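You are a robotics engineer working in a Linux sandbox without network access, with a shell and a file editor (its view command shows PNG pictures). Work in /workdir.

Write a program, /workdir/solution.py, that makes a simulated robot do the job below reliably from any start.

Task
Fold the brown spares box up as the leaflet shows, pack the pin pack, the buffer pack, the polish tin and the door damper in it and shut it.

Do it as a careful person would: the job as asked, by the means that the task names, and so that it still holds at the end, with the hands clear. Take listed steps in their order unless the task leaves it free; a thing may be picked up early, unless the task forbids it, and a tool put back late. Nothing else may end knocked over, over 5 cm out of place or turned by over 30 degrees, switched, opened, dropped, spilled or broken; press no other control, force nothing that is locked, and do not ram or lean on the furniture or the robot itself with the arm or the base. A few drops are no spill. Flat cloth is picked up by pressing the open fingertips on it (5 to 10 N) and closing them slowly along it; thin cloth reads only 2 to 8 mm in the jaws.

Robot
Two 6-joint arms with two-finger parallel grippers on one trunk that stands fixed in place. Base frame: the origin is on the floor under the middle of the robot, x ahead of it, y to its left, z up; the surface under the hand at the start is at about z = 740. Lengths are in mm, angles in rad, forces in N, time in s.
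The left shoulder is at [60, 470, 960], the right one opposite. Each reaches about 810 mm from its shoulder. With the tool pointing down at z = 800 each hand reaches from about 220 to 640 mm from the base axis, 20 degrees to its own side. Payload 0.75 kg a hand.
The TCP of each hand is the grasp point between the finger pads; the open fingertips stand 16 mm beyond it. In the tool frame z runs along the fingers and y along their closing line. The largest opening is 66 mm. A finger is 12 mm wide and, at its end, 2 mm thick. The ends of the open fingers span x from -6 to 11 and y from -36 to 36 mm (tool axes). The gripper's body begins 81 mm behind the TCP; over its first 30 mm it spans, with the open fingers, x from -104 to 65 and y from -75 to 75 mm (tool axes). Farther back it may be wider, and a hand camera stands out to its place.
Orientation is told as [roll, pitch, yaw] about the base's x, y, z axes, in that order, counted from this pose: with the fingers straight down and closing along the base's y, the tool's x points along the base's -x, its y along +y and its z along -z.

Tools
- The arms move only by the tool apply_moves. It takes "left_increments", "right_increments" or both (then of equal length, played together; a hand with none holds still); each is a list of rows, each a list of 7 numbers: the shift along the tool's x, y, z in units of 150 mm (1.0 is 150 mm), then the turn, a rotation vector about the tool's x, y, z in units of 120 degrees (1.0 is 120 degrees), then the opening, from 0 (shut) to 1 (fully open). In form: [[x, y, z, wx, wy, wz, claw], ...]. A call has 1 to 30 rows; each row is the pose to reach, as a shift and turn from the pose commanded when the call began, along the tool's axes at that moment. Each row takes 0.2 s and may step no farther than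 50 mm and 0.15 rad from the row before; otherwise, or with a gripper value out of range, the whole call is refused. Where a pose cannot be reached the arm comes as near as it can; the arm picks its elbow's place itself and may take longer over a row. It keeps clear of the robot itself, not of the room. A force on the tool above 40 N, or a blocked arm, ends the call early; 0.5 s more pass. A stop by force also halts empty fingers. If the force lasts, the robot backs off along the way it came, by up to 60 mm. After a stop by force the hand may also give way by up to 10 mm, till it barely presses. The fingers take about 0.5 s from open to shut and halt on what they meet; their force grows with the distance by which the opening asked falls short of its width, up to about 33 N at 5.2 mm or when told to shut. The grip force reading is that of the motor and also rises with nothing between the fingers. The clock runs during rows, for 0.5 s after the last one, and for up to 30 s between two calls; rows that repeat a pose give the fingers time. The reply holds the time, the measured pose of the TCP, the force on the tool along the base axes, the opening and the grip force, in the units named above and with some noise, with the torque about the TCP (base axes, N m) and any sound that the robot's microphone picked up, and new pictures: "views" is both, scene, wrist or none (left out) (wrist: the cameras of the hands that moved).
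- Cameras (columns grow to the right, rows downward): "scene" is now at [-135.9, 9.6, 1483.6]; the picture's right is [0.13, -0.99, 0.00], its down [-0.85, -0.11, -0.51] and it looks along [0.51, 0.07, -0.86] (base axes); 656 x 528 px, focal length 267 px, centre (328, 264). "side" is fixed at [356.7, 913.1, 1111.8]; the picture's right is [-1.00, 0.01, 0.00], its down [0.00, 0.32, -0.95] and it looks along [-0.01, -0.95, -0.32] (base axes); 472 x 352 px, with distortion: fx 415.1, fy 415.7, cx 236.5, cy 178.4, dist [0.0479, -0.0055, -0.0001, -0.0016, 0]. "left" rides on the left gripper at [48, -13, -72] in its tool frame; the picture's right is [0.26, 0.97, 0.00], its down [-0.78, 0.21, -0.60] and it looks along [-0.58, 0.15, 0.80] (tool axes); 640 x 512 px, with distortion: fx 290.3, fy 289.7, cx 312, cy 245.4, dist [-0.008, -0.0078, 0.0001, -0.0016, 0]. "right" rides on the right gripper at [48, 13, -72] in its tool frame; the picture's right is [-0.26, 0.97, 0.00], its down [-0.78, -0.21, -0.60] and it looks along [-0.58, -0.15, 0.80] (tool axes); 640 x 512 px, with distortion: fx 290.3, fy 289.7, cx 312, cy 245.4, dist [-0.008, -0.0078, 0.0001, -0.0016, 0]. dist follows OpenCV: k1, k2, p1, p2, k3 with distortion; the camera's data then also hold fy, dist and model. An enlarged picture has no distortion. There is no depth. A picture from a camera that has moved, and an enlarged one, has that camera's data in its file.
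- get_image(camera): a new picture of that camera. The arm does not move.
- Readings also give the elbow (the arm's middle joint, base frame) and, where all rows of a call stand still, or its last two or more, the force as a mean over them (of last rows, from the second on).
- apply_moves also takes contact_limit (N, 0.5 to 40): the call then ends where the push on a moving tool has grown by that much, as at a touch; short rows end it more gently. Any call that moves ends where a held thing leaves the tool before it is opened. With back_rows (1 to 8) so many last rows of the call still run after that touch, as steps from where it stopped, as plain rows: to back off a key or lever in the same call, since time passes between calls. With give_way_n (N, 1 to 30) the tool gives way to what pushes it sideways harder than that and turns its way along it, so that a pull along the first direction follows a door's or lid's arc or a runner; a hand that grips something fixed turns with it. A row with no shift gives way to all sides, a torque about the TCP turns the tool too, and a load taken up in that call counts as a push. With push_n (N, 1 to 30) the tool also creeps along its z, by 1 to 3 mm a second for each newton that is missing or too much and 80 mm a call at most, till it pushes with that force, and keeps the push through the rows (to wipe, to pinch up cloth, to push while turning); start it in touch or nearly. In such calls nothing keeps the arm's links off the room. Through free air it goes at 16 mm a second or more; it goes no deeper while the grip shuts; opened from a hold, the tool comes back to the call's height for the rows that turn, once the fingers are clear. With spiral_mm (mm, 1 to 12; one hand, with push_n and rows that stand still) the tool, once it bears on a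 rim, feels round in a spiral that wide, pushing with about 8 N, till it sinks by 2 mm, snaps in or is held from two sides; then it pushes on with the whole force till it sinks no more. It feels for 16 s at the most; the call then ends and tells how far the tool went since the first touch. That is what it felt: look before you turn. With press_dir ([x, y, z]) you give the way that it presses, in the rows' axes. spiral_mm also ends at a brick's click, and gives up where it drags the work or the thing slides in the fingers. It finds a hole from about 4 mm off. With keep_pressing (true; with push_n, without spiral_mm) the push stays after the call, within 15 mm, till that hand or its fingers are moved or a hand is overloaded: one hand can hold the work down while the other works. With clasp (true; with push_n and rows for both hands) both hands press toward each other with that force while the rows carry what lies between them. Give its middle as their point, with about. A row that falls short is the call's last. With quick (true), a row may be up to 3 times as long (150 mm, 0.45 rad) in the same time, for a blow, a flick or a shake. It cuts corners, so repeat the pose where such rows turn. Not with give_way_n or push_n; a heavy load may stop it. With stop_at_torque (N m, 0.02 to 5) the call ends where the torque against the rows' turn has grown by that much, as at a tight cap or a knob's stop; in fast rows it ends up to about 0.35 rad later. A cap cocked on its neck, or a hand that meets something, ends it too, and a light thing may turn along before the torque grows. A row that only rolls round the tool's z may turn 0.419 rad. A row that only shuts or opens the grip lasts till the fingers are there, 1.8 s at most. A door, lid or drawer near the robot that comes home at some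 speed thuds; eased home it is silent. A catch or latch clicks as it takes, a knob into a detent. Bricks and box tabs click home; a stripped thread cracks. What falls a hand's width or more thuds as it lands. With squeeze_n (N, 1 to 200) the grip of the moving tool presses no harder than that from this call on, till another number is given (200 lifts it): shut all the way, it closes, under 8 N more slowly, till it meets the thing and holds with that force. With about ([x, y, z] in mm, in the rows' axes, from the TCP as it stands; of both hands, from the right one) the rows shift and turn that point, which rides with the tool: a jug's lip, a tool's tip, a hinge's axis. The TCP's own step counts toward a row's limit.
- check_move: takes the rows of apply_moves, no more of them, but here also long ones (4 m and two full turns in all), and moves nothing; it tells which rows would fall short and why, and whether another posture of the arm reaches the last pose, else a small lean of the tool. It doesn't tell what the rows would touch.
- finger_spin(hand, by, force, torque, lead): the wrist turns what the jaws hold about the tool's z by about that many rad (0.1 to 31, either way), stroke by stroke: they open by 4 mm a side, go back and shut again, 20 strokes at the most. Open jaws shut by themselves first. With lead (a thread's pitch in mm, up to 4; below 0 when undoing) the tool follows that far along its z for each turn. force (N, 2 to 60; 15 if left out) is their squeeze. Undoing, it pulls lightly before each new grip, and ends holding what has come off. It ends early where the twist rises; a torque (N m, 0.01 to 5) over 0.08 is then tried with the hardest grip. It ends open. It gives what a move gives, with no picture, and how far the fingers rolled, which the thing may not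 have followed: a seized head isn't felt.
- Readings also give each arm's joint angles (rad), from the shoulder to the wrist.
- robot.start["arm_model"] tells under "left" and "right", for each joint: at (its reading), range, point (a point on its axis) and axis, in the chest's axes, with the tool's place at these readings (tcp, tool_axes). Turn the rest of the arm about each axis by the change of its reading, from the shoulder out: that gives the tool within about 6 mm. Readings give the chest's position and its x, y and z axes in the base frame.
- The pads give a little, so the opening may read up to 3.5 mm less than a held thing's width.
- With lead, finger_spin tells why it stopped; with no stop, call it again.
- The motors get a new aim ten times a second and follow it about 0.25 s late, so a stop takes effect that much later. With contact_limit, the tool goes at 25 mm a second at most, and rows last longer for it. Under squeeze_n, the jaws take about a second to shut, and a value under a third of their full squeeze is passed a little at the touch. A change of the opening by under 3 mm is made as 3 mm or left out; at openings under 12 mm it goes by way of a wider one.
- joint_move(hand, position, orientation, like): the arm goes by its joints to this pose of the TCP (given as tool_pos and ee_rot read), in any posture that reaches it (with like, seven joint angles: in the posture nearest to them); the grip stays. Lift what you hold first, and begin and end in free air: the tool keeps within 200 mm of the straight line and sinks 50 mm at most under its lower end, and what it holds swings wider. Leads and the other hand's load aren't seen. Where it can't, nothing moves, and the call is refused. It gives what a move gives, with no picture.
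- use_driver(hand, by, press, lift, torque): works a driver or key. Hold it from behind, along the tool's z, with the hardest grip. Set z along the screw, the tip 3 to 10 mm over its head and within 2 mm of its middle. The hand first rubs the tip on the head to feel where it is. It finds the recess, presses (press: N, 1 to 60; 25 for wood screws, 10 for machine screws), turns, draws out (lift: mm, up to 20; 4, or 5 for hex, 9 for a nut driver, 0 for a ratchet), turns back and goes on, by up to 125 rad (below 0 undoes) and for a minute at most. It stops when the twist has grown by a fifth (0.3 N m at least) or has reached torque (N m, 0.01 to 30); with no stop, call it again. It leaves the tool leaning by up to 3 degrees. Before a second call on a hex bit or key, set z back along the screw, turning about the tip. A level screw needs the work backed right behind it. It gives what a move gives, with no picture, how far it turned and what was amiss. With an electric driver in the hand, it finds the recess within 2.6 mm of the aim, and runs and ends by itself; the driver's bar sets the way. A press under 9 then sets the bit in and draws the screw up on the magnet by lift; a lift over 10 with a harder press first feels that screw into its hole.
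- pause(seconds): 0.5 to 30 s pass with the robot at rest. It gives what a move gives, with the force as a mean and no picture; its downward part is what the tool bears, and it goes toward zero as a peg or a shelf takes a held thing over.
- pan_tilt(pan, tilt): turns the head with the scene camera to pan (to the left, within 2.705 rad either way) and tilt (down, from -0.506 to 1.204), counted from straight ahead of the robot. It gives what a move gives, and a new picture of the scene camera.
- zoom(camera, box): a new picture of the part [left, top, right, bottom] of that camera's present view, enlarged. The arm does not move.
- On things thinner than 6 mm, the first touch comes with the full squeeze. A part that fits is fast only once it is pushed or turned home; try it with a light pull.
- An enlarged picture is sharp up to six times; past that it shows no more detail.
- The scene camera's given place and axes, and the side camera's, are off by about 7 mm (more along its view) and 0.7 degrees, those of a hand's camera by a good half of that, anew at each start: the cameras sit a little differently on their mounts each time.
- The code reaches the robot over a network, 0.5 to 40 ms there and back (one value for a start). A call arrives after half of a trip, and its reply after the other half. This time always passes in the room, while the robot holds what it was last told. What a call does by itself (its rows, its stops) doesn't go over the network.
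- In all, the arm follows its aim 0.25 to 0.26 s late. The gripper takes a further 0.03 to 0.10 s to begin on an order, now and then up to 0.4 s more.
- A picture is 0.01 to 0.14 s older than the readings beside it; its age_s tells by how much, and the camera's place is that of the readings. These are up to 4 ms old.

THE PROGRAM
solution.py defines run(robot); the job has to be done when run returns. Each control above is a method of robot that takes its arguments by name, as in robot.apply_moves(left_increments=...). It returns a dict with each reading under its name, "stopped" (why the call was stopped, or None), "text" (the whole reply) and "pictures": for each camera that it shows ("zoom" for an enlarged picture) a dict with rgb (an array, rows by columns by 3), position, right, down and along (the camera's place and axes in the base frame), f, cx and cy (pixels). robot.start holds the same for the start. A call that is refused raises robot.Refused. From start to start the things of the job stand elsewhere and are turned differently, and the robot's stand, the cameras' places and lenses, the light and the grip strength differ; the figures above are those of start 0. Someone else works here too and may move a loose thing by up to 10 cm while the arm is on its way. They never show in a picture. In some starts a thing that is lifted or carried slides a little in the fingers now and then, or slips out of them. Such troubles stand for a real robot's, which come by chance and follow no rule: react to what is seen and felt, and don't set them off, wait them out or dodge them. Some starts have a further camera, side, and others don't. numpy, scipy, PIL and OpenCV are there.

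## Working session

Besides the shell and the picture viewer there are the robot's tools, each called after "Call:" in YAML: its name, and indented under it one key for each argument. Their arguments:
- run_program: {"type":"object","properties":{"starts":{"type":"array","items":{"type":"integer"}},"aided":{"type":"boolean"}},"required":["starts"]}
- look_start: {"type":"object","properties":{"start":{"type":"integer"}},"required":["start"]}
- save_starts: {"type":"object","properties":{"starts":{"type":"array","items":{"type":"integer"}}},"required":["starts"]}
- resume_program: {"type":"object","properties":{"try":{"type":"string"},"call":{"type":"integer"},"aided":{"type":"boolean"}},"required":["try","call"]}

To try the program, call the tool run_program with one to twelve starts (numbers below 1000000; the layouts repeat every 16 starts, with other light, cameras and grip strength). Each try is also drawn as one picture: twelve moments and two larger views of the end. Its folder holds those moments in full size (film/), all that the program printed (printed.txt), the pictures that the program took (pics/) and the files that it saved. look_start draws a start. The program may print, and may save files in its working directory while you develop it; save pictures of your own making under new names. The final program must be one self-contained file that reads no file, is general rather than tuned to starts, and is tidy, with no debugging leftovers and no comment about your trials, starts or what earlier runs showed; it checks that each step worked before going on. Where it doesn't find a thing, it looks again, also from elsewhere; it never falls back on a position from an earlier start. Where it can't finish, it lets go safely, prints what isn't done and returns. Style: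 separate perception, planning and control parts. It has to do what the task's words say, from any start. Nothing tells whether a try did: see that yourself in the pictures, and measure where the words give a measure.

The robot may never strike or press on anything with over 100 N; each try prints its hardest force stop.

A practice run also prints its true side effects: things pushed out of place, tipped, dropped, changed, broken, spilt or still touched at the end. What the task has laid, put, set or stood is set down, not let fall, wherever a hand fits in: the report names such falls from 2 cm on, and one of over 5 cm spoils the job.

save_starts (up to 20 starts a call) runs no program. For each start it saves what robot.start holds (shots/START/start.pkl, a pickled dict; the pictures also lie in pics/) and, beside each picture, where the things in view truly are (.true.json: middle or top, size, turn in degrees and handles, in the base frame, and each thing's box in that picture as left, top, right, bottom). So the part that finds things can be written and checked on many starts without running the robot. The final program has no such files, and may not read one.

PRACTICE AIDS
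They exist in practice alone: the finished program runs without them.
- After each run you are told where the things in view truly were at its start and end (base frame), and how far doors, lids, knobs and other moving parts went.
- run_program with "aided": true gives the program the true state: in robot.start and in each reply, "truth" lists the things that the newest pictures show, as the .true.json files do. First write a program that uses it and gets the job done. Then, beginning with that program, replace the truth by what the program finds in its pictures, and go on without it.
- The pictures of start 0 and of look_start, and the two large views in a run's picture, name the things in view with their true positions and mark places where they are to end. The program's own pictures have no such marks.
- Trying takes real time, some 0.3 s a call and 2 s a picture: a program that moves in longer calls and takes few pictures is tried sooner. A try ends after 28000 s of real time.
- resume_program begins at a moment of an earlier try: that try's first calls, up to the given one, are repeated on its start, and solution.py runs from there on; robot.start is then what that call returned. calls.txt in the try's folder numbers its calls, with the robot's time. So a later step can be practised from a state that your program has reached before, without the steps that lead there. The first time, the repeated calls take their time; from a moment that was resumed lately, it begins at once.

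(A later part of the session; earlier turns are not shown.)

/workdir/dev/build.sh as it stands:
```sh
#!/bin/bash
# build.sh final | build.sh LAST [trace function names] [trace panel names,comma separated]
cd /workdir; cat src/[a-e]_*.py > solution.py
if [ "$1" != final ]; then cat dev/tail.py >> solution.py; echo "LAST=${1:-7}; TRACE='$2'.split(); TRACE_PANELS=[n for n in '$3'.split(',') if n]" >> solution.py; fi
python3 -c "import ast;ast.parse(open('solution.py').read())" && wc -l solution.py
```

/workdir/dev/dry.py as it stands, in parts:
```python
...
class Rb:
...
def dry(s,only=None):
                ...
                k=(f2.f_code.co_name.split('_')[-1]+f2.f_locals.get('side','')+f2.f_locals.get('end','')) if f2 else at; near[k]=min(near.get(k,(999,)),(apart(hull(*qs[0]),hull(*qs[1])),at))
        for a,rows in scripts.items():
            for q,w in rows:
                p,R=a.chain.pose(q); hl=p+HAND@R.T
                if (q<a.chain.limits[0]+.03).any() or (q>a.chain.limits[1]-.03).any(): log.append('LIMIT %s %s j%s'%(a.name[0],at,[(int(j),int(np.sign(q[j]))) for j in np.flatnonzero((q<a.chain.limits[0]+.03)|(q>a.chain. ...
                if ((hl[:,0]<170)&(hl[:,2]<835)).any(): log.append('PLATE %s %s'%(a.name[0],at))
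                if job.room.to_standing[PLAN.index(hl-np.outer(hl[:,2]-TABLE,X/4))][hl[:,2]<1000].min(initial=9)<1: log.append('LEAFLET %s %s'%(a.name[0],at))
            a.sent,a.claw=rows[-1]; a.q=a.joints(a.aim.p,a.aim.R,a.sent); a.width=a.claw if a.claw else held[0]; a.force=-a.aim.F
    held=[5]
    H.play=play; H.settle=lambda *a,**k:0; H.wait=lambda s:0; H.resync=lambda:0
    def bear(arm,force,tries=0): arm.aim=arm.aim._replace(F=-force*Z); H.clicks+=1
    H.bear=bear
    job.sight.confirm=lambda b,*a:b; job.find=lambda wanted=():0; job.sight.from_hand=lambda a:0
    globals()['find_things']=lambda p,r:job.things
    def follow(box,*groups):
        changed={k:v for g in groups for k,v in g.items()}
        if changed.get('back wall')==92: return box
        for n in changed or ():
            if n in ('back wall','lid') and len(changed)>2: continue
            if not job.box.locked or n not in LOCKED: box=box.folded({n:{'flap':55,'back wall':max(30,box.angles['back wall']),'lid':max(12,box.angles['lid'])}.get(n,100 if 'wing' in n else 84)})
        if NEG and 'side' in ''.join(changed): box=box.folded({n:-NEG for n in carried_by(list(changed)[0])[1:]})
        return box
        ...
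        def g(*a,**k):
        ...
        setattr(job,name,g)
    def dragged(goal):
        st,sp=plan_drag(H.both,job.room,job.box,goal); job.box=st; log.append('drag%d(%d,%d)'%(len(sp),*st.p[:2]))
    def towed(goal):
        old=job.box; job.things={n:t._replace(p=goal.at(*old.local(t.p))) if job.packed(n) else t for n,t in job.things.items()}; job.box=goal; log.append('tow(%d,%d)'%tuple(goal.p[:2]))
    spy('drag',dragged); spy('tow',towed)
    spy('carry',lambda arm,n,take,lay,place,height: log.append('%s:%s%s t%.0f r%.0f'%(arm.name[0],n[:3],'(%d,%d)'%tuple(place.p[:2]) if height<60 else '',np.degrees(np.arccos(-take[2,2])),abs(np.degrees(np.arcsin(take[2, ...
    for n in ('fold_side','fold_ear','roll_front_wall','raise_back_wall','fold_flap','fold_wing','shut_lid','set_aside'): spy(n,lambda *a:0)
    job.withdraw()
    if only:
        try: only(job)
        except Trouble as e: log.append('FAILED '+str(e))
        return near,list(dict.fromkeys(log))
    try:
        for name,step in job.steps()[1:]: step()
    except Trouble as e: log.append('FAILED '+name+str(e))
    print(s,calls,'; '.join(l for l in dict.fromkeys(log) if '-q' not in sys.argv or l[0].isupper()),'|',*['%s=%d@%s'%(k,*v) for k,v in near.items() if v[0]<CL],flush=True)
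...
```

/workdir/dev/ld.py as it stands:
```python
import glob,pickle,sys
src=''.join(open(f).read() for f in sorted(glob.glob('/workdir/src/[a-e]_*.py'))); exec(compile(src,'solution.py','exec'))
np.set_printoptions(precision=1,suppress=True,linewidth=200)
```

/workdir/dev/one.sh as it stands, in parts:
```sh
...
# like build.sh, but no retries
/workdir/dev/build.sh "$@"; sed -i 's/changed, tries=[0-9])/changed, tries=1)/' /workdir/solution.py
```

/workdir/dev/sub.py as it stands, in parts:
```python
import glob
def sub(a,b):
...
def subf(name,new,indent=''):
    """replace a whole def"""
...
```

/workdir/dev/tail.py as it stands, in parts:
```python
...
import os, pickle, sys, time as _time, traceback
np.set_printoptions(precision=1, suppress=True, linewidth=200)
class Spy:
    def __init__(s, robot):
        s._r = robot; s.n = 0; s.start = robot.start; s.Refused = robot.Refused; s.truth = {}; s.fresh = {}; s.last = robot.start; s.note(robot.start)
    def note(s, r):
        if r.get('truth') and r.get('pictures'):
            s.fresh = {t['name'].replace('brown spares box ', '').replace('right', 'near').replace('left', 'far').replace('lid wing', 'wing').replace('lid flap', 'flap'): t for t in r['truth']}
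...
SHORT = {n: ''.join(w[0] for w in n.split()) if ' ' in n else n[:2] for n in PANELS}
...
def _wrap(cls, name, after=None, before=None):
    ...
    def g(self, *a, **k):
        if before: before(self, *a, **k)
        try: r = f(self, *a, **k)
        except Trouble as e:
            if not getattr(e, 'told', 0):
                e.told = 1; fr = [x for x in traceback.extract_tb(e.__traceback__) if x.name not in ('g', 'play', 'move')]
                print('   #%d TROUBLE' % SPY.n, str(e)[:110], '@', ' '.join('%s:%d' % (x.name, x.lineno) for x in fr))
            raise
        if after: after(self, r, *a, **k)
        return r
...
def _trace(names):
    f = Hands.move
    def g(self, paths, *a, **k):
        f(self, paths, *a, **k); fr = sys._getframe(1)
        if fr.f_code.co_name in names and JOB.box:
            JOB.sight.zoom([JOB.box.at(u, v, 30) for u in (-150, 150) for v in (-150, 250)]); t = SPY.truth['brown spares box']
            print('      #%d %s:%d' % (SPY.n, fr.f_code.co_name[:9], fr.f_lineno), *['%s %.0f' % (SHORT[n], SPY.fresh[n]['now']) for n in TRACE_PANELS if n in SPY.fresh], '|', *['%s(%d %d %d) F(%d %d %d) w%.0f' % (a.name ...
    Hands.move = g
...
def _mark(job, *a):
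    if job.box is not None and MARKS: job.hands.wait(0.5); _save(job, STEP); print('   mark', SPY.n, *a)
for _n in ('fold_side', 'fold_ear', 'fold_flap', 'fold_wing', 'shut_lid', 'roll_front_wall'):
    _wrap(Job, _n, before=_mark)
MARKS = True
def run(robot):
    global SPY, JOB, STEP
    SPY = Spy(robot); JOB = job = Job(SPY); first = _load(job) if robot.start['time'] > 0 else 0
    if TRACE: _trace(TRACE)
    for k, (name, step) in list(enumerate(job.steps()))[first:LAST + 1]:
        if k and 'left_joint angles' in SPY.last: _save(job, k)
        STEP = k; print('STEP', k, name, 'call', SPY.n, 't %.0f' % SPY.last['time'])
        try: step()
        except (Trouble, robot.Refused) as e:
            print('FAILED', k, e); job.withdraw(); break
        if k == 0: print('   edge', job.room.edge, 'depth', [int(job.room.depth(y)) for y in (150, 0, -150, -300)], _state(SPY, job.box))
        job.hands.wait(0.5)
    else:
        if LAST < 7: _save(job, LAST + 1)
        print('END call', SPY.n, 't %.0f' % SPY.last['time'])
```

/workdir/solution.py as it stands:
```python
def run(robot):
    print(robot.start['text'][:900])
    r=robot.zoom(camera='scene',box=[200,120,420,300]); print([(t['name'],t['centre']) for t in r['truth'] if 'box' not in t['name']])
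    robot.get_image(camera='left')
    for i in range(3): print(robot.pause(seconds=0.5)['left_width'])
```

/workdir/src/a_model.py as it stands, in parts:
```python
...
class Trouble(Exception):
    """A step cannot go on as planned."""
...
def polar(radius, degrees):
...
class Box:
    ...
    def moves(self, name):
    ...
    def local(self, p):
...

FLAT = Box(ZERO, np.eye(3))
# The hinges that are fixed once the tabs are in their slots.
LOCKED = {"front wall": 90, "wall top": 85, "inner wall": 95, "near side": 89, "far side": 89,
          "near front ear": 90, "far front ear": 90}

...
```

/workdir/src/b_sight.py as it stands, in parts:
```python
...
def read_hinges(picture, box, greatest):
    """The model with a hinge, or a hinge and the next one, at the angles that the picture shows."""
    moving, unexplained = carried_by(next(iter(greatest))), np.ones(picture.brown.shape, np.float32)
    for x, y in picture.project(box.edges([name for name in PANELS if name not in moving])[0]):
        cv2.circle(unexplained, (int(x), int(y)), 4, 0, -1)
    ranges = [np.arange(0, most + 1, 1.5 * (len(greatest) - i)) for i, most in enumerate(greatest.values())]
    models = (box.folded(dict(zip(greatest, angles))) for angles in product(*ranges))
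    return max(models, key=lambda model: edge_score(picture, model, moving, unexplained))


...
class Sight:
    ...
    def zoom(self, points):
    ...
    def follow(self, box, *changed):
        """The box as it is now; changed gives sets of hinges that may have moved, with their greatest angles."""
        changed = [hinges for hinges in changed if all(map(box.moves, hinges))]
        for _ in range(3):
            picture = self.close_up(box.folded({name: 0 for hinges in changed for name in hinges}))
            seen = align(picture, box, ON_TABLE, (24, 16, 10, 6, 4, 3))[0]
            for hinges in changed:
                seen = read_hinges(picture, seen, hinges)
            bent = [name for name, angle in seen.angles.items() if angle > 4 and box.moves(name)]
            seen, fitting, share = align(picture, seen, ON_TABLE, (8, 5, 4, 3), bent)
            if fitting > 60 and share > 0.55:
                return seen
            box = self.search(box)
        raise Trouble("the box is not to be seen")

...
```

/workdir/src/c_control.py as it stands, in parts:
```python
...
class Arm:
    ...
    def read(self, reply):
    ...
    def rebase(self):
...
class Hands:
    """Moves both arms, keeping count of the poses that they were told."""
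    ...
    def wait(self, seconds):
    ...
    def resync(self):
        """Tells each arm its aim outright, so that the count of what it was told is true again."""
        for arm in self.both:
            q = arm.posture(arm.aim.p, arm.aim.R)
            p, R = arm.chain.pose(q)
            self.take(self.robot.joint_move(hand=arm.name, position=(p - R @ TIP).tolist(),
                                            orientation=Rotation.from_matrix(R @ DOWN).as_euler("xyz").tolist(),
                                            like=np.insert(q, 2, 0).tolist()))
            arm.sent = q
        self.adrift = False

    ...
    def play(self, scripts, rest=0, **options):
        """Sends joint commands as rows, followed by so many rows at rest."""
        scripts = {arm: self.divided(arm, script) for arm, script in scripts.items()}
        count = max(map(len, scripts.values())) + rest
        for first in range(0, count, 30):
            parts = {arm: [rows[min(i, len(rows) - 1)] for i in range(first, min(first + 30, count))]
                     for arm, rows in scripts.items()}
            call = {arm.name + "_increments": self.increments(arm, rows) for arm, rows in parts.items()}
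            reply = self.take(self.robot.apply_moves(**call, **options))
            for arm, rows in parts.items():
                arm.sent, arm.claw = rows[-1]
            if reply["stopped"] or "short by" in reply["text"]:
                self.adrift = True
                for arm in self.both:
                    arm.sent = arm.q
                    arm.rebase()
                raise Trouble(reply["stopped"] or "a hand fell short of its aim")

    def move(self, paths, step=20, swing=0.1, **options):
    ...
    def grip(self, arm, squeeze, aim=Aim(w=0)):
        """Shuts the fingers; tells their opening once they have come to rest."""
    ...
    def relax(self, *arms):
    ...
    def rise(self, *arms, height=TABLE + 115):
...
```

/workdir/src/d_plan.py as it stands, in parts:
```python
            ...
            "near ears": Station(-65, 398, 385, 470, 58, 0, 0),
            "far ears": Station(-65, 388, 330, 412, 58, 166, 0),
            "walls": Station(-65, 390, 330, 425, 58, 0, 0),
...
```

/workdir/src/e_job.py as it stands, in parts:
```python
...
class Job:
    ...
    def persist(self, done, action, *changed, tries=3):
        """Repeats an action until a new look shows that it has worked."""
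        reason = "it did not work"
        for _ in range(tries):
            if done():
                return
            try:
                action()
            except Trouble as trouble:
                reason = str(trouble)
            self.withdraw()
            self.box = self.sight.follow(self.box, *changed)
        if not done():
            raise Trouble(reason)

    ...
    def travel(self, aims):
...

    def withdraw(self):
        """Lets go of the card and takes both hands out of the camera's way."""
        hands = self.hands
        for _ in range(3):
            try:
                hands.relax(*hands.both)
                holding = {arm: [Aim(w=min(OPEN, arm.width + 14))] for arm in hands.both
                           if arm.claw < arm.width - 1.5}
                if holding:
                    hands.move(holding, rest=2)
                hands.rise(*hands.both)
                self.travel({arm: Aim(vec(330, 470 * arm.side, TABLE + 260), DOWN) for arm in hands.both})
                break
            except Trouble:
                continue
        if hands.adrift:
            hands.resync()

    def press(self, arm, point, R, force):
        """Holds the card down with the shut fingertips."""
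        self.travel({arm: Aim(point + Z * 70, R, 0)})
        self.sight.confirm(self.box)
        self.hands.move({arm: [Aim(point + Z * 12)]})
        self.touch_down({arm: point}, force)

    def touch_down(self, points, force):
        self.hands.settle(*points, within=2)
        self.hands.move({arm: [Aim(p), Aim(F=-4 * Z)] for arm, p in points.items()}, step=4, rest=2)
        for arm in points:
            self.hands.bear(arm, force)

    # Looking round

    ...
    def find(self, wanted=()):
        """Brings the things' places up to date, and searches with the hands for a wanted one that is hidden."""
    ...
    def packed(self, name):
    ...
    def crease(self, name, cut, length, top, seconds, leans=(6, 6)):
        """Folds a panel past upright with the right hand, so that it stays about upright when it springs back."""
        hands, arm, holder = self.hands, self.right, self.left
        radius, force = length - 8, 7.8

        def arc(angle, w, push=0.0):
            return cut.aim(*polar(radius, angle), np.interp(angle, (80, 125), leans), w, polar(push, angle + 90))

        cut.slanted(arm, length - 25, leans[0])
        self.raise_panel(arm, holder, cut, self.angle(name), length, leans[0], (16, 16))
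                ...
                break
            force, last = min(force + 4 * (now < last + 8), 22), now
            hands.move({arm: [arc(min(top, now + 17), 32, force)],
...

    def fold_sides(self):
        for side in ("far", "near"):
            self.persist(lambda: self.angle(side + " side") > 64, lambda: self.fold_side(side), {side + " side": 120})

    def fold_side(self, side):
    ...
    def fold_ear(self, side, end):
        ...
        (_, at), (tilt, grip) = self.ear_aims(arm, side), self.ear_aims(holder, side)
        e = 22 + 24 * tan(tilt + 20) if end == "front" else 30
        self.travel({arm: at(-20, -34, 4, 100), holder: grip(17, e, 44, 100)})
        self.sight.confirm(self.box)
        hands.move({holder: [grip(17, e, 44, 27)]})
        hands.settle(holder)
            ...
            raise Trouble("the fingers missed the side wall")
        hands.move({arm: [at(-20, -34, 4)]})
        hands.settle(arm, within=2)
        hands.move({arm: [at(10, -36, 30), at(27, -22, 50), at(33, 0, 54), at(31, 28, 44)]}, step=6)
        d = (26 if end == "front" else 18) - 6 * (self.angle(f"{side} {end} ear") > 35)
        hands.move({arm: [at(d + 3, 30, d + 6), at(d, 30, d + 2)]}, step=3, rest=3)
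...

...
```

View /tmp/m.png

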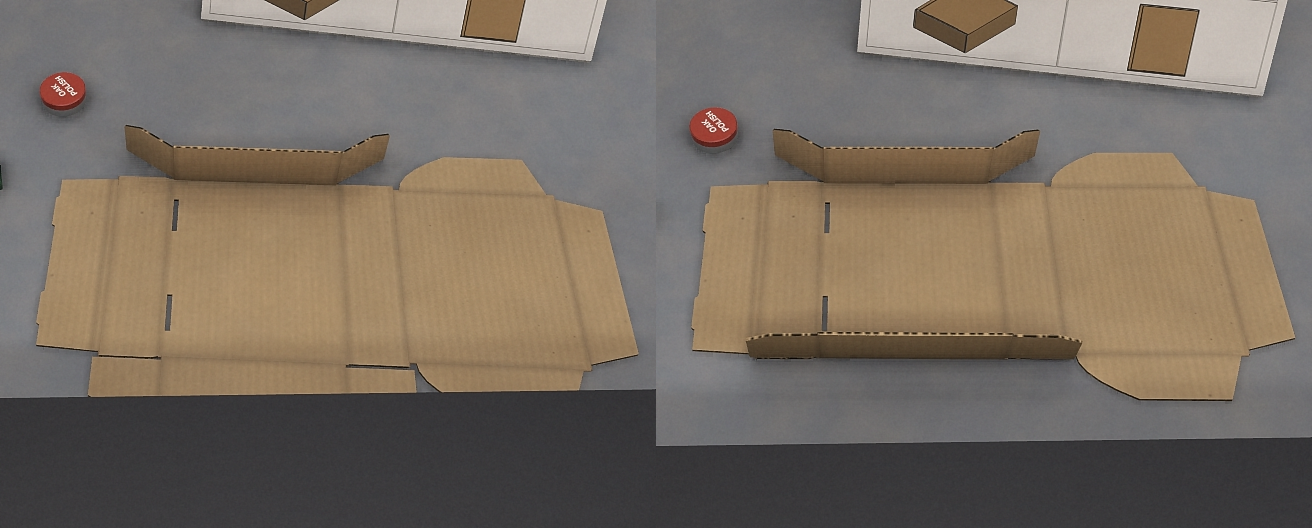

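```bash
cd /workdir; PYTHONPATH=dev python3 - <<'E'
from sub import *
# negative ears
sub('''FLAT = Box(ZERO, np.eye(3))
''','''FLAT = Box(ZERO, np.eye(3))
# Creasing a side wall hard may bend its ears backward, down to this angle.
LEAST = {name: -60 if name.endswith(" ear") else 0 for name in PANELS}
''')
sub('''    ranges = [np.arange(0, most + 1, 1.5 * (len(greatest) - i)) for i, most in enumerate(greatest.values())]
''','''    ranges = [np.arange(LEAST[name], most + 1, 1.5 * (len(greatest) - i))
              for i, (name, most) in enumerate(greatest.items())]
''')
sub("if angle > 4 and box.moves(name)]","if abs(angle) > 4 and box.moves(name)]")
sub('''            self.persist(lambda: self.angle(side + " side") > 64, lambda: self.fold_side(side), {side + " side": 120})''',
'''            self.persist(lambda: self.angle(side + " side") > 64, lambda: self.fold_side(side),
                         {side + " side": 120}, {side + " front ear": 20}, {side + " back ear": 20})''')
sub('''        e = 22 + 24 * tan(tilt + 20) if end == "front" else 30
        self.travel({arm: at(-20, -34, 4, 100), holder: grip(17, e, 44, 100)})''','''        e = 22 + 24 * tan(tilt + 20) if end == "front" else 30
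        angle = self.angle(f"{side} {end} ear")
        outside = polar(59, min(angle, 0))[1] - 20
        self.travel({arm: at(outside, -34, 4, 100), holder: grip(17, e, 44, 100)})''')
sub('''        hands.move({arm: [at(-20, -34, 4)]})''','''        hands.move({arm: [at(outside, -34, 4)]})''')
sub('''        hands.move({arm: [at(10, -36, 30), at(27, -22, 50)''','''        hands.move({arm: [at(-20, -34, 4), at(10, -36, 30), at(27, -22, 50)''')
sub('''- 6 * (self.angle(f"{side} {end} ear") > 35)''','''- 6 * (angle > 35)''')
sub('''"far ears": Station(-65, 388, 330, 412, 58, 166, 0)''','''"far ears": Station(-65, 388, 330, 412, 58, 190, 0)''')
sub("force, last = min(force + 4 * (now < last + 8), 22), now","force, last = min(force + min(4, (top - now) / 4) * (now < last + 8), 22), now")
# short rows
sub('''            if reply["stopped"] or "short by" in reply["text"]:
                self.adrift = True
                for arm in self.both:
                    arm.sent = arm.q
                    arm.rebase()
                raise Trouble(reply["stopped"] or "a hand fell short of its aim")''','''            astray = [arm for arm in self.both if reply["stopped"] or f"{arm.name} hand out of reach" in reply["text"]]
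            if astray:
                self.adrift = True
                for arm in astray:
                    arm.sent = arm.q
                    arm.rebase()
                raise Trouble(reply["stopped"] or "a hand fell short of its aim")''')
subf('withdraw','''
    def withdraw(self):
        """Takes both hands out of the camera's way; one after the other, if they hinder each other."""
        hands = self.hands
        for arms in (hands.both, [self.right], [self.left], hands.both, [self.left], [self.right], hands.both):
            try:
                self.park(arms)
            except Trouble:
                continue
            if len(arms) == 2:
                return hands.resync()
        raise Trouble("the hands cannot be taken clear")

    def park(self, arms):
        hands = self.hands
        hands.relax(*arms)
        holding = {arm: [Aim(w=min(OPEN, arm.width + 14))] for arm in arms if arm.claw < arm.width - 1.5}
        if holding:
            hands.move(holding, rest=2)
        if len(arms) == 1:
            hands.move({arm: [Aim(arm.aim.p + vec(0, 15 * arm.side, 15))] for arm in arms})
        hands.rise(*arms)
        self.travel({arm: Aim(vec(330, 470 * arm.side, TABLE + 260), DOWN) for arm in arms})

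    def look(self, *changed):
        """Withdraws the hands and finds the box again; what lies in it has moved along."""
        self.withdraw()
        before, box = self.box, self.sight.follow(self.box, *changed)
        self.things |= {name: thing._replace(p=box.at(*before.local(thing.p)), yaw=thing.yaw + box.yaw - before.yaw)
                        for name, thing in self.things.items() if self.packed(name)}
        self.box = box
''','    ')
sub('''        """Tells each arm its aim outright, so that the count of what it was told is true again."""
        for arm in self.both:''','''        """After a stop, tells each arm its aim outright, so that the count of what it was told is true again."""
        for arm in self.both if self.adrift else ():''')
sub('''            self.withdraw()
            self.box = self.sight.follow(self.box, *changed)
''','''            self.look(*changed)
''')
sub('''            self.withdraw()
            self.box = self.sight.follow(self.box)
        raise Trouble("the box could not''','''            self.look()
        raise Trouble("the box could not''')
sub('''            self.withdraw()
            self.box = self.sight.follow(self.box)
            self.find(KINDS)''','''            self.look()
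            self.find(KINDS)''')
E
grep -n "out of reach\|short by" -r runs/*/printed.txt | cut -c1-220 | awk -F: '{print $3 $4}' | cut -c1-70 | sed 's/[0-9]\+/N/g' | sort | uniq -c | sort -rn | head -8
python3 - <<'E'
s=open('/workdir/dev/dry.py').read()
s=s.replace("old=job.box; job.things={n:t._replace(p=goal.at(*old.local(t.p))) if job.packed(n) else t for n,t in job.things.items()}; job.box=goal;","moved.append(goal);")
s=s.replace("    held=[5]\n","    held=[5]; moved=[]\n")
s=s.replace("        changed={k:v for g in groups for k,v in g.items()}\n","        changed={k:v for g in groups for k,v in g.items() if v!=20}\n        if moved: box=moved.pop()\n")
open('/workdir/dev/dry.py','w').write(s)
E
(NEG=35 CL=-35 python3 dev/dry.py 0 1 2 3 4 5 6 7 > /tmp/a.txt 2>&1 &  NEG=35 CL=-35 python3 dev/dry.py 8 9 10 11 12 13 14 15 > /tmp/b.txt 2>&1; wait); cat /tmp/a.txt /tmp/b.txt
```

```text
      6    #N left hand out of reach, approached as far as the arm can row N
      5 >> ['right hand out of reach, approached as far as the arm can row N (
      1 left hand would fall short row N (row N
      1 [N. N. N.] N right hand would fall short row N, N, N, N (row N
      1 [N. N. N.] -N right hand would fall short row N (row N
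      1 [-N. -N. -N.] N right hand would fall short row N, N, N, N (row N
      1 [-N. -N. -N.] -N right hand would fall short row N (row N
      1 >> ['right hand out of reach, approached as far as the arm can row N 
0 [346] drag2(360,-61); drag2(350,-65); drag2(404,-65); tow(365,40); l:pol t0 r0; l:pin t0 r0; l:buf t0 r0; l:doo t0 r0; tow(385,125); tow(385,45) |
1 [372] l:pin(298,272) t0 r0; l:doo(374,216) t0 r0; drag2(373,-100); drag2(350,-65); drag2(404,-65); tow(365,40); l:pol t6 r0; l:pin t0 r0; l:buf t0 r0; l:doo t0 r0; tow(385,125); tow(385,45) |
2 [351] l:doo(482,240) t0 r0; drag2(350,-67); drag2(404,-65); tow(365,40); l:pol t0 r0; l:pin t0 r0; l:buf t0 r0; l:doo t0 r0; tow(385,125); tow(385,45) |
3 [377] l:pol(446,216) t0 r0; l:pin(306,216) t0 r0; r:doo(618,-504) t18 r18; drag2(350,-65); drag2(404,-65); r:doo t0 r0; tow(365,40); l:pol t0 r0; l:pin t0 r0; l:buf t12 r0; tow(385,125); tow(385,45) |
4 [351] l:doo(346,216) t0 r0; drag2(350,-65); drag2(404,-65); tow(365,40); l:pol t0 r0; l:pin t0 r0; l:buf t0 r0; l:doo t0 r0; tow(385,125); tow(385,45) |
5 [364] l:buf(430,216) t0 r0; drag2(350,-65); drag2(404,-65); tow(365,40); l:pol t6 r0; l:pin t0 r0; l:buf t0 r0; l:doo(558,216) t32 r29; l:doo t0 r0; tow(385,125); tow(385,45) |
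6 [364] l:pin(466,216) t0 r0; l:doo(498,304) t0 r0; drag2(350,-65); drag2(404,-65); tow(365,40); l:pol t0 r0; l:pin t0 r0; l:buf t0 r0; l:doo t0 r0; tow(385,125); tow(385,45) |
7 [351] drag2(350,-65); l:buf(434,216) t18 r0; drag2(404,-65); tow(365,40); l:pol t0 r0; l:pin t0 r0; l:buf t0 r0; l:doo t0 r0; tow(385,125); tow(385,45) |
8 [392] l:pin(374,216) t0 r0; drag2(352,-65); l:doo(554,216) t0 r0; drag2(456,-65); l:buf(450,272) t0 r0; drag2(388,-65); r:pol t30 r0; tow(365,40); l:pin t0 r0; l:buf t0 r0; l:doo t0 r0; tow(385,125); tow(444,125); tow(385,45) |
9 [377] l:pol(298,216) t0 r0; l:pin(394,216) t0 r0; l:buf(502,216) t0 r0; drag2(350,-65); drag2(404,-65); tow(365,40); l:pol t0 r0; l:pin t0 r0; l:buf t0 r0; l:doo t12 r0; tow(385,125); tow(385,45) |
10 [351] l:pin(298,216) t0 r0; drag2(350,-65); drag2(404,-65); tow(365,40); l:pol t0 r0; l:pin t0 r0; l:buf t0 r0; l:doo t0 r0; tow(385,125); tow(385,45) |
11 [338] drag2(350,-65); drag2(402,-65); tow(365,40); l:pol t0 r0; l:pin t0 r0; l:buf t0 r0; l:doo t0 r0; tow(385,125); tow(385,45) |
12 [407] l:pin(406,216) t0 r0; l:doo(302,248) t0 r0; drag2(330,-77); drag2(334,-65); l:buf(558,216) t24 r0; drag2(402,-65); drag2(331,-65); tow(365,40); l:pol t0 r0; l:pin t0 r0; l:buf t0 r0; l:doo t0 r0; tow(385,125); tow(347,125); tow(385,45) |
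13 [351] l:buf(326,216) t0 r0; drag2(350,-65); drag2(404,-65); tow(365,40); l:pol t0 r0; l:pin t18 r0; l:buf t0 r0; l:doo t0 r0; tow(385,125); tow(385,45) |
14 [379] l:buf(474,216) t0 r0; l:doo(570,248) t12 r0; drag2(350,-65); drag2(408,-65); drag2(359,-65); tow(365,40); l:pol t0 r0; l:pin t0 r0; l:buf t0 r0; l:doo t0 r0; tow(385,125); tow(396,125); tow(385,45) |
15 [390] l:pol(538,216) t24 r0; l:pin(442,216) t0 r0; l:buf(334,216) t0 r0; l:doo(374,292) t0 r0; drag2(350,-65); drag2(404,-65); tow(365,40); l:pol t0 r0; l:pin t0 r0; l:buf t0 r0; l:doo t0 r0; tow(385,125); tow(385,45) |
```

```bash
cd /workdir; df -h . | tail -1; du -sh runs state; python3 - <<'E'
s=open('dev/tail.py').read()
s=s.replace("np.set_printoptions(precision=1, suppress=True, linewidth=200)\n","""np.set_printoptions(precision=1, suppress=True, linewidth=200)
_print = print
def print(*a, loud=False):
    with open('log.txt', 'a') as f: _print(*a, file=f)
    if loud or LOUD: _print(*a)
""",1)
s=s.replace("print('   #%d TROUBLE' % SPY.n, str(e)[:110], '@', ' '.join('%s:%d' % (x.name, x.lineno) for x in fr))","print('   #%d TROUBLE' % SPY.n, str(e)[:90], '@', ' '.join('%s:%d' % (x.name, x.lineno) for x in fr), loud=True)")
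s=s.replace("print('FAILED', k, e); job.withdraw(); break","print('FAILED', k, e, loud=True); job.withdraw(); break")
s=s.replace("        print('END call', SPY.n, 't %.0f' % SPY.last['time'])","        print('END call', SPY.n, 't %.0f' % SPY.last['time'], _all(job), loud=True)")
s=s.replace("        job.hands.wait(0.5)\n    else:","        if k in (2, 3, 6): print('   truth', _all(job))\n        job.hands.wait(0.5)\n    else:")
s=s.replace("MARKS = True\n","""MARKS = True
def _all(job):
    got = {}
    if not SPY.truth: return ''
    for v in (-110, 0, 110, 260):
        job.sight.zoom([job.box.at(0, v)]); got.update(SPY.fresh)
    return ' '.join('%s %.0f' % (SHORT[n], got[n]['now']) for n in PANELS if n in got and abs(got[n].get('now', 0)) > 3) + ' | ' + ' '.join('%s(%d,%d,%d%s)' % (n[:3], *job.box.local(vec(*got[n]['centre'])), ' T%d' % got[n]['tilt'] if got[n]['tilt'] > 5 else '') for n in KINDS if n in got and job.box.locked)
_move = Hands.move
def _crease(self, paths, *a, **k):
    fr = sys._getframe(1); L = fr.f_locals
    if fr.f_code.co_name == 'crease' and 'now' in L: L['cut'].__dict__.setdefault('log', []).append('%d@%d' % (L['now'], L['force']))
    _move(self, paths, *a, **k)
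Hands.move = _crease
_wrap(Job, 'crease', after=lambda s, r, name, cut, *a, **k: print('      crease', name, *cut.log))
""")
s=s.replace("    f = Hands.move\n    def g(self, paths, *a, **k):","    f = _move\n    def g(self, paths, *a, **k):")
open('dev/tail.py','w').write(s)
s=open('dev/build.sh').read()
s=s.replace('echo "LAST=${1:-7};','echo "LOUD=${LOUD:-0}; LAST=${1:-7};')
open('dev/build.sh','w').write(s)
E
python3 dev/tf.py 064 ; dev/build.sh 7
```

```text
/dev/vda        252G  2.9G   79G   4% /
1.3G	runs
109M	state
064_start1/follow0747 flap 55/85
064_start8/follow0185 far back ear 0/-10
064_start8/follow0259 far back ear 0/-9
064_start8/follow0831 flap 55/86
25 pictures 4 off 1.6s each
1897 solution.py
```

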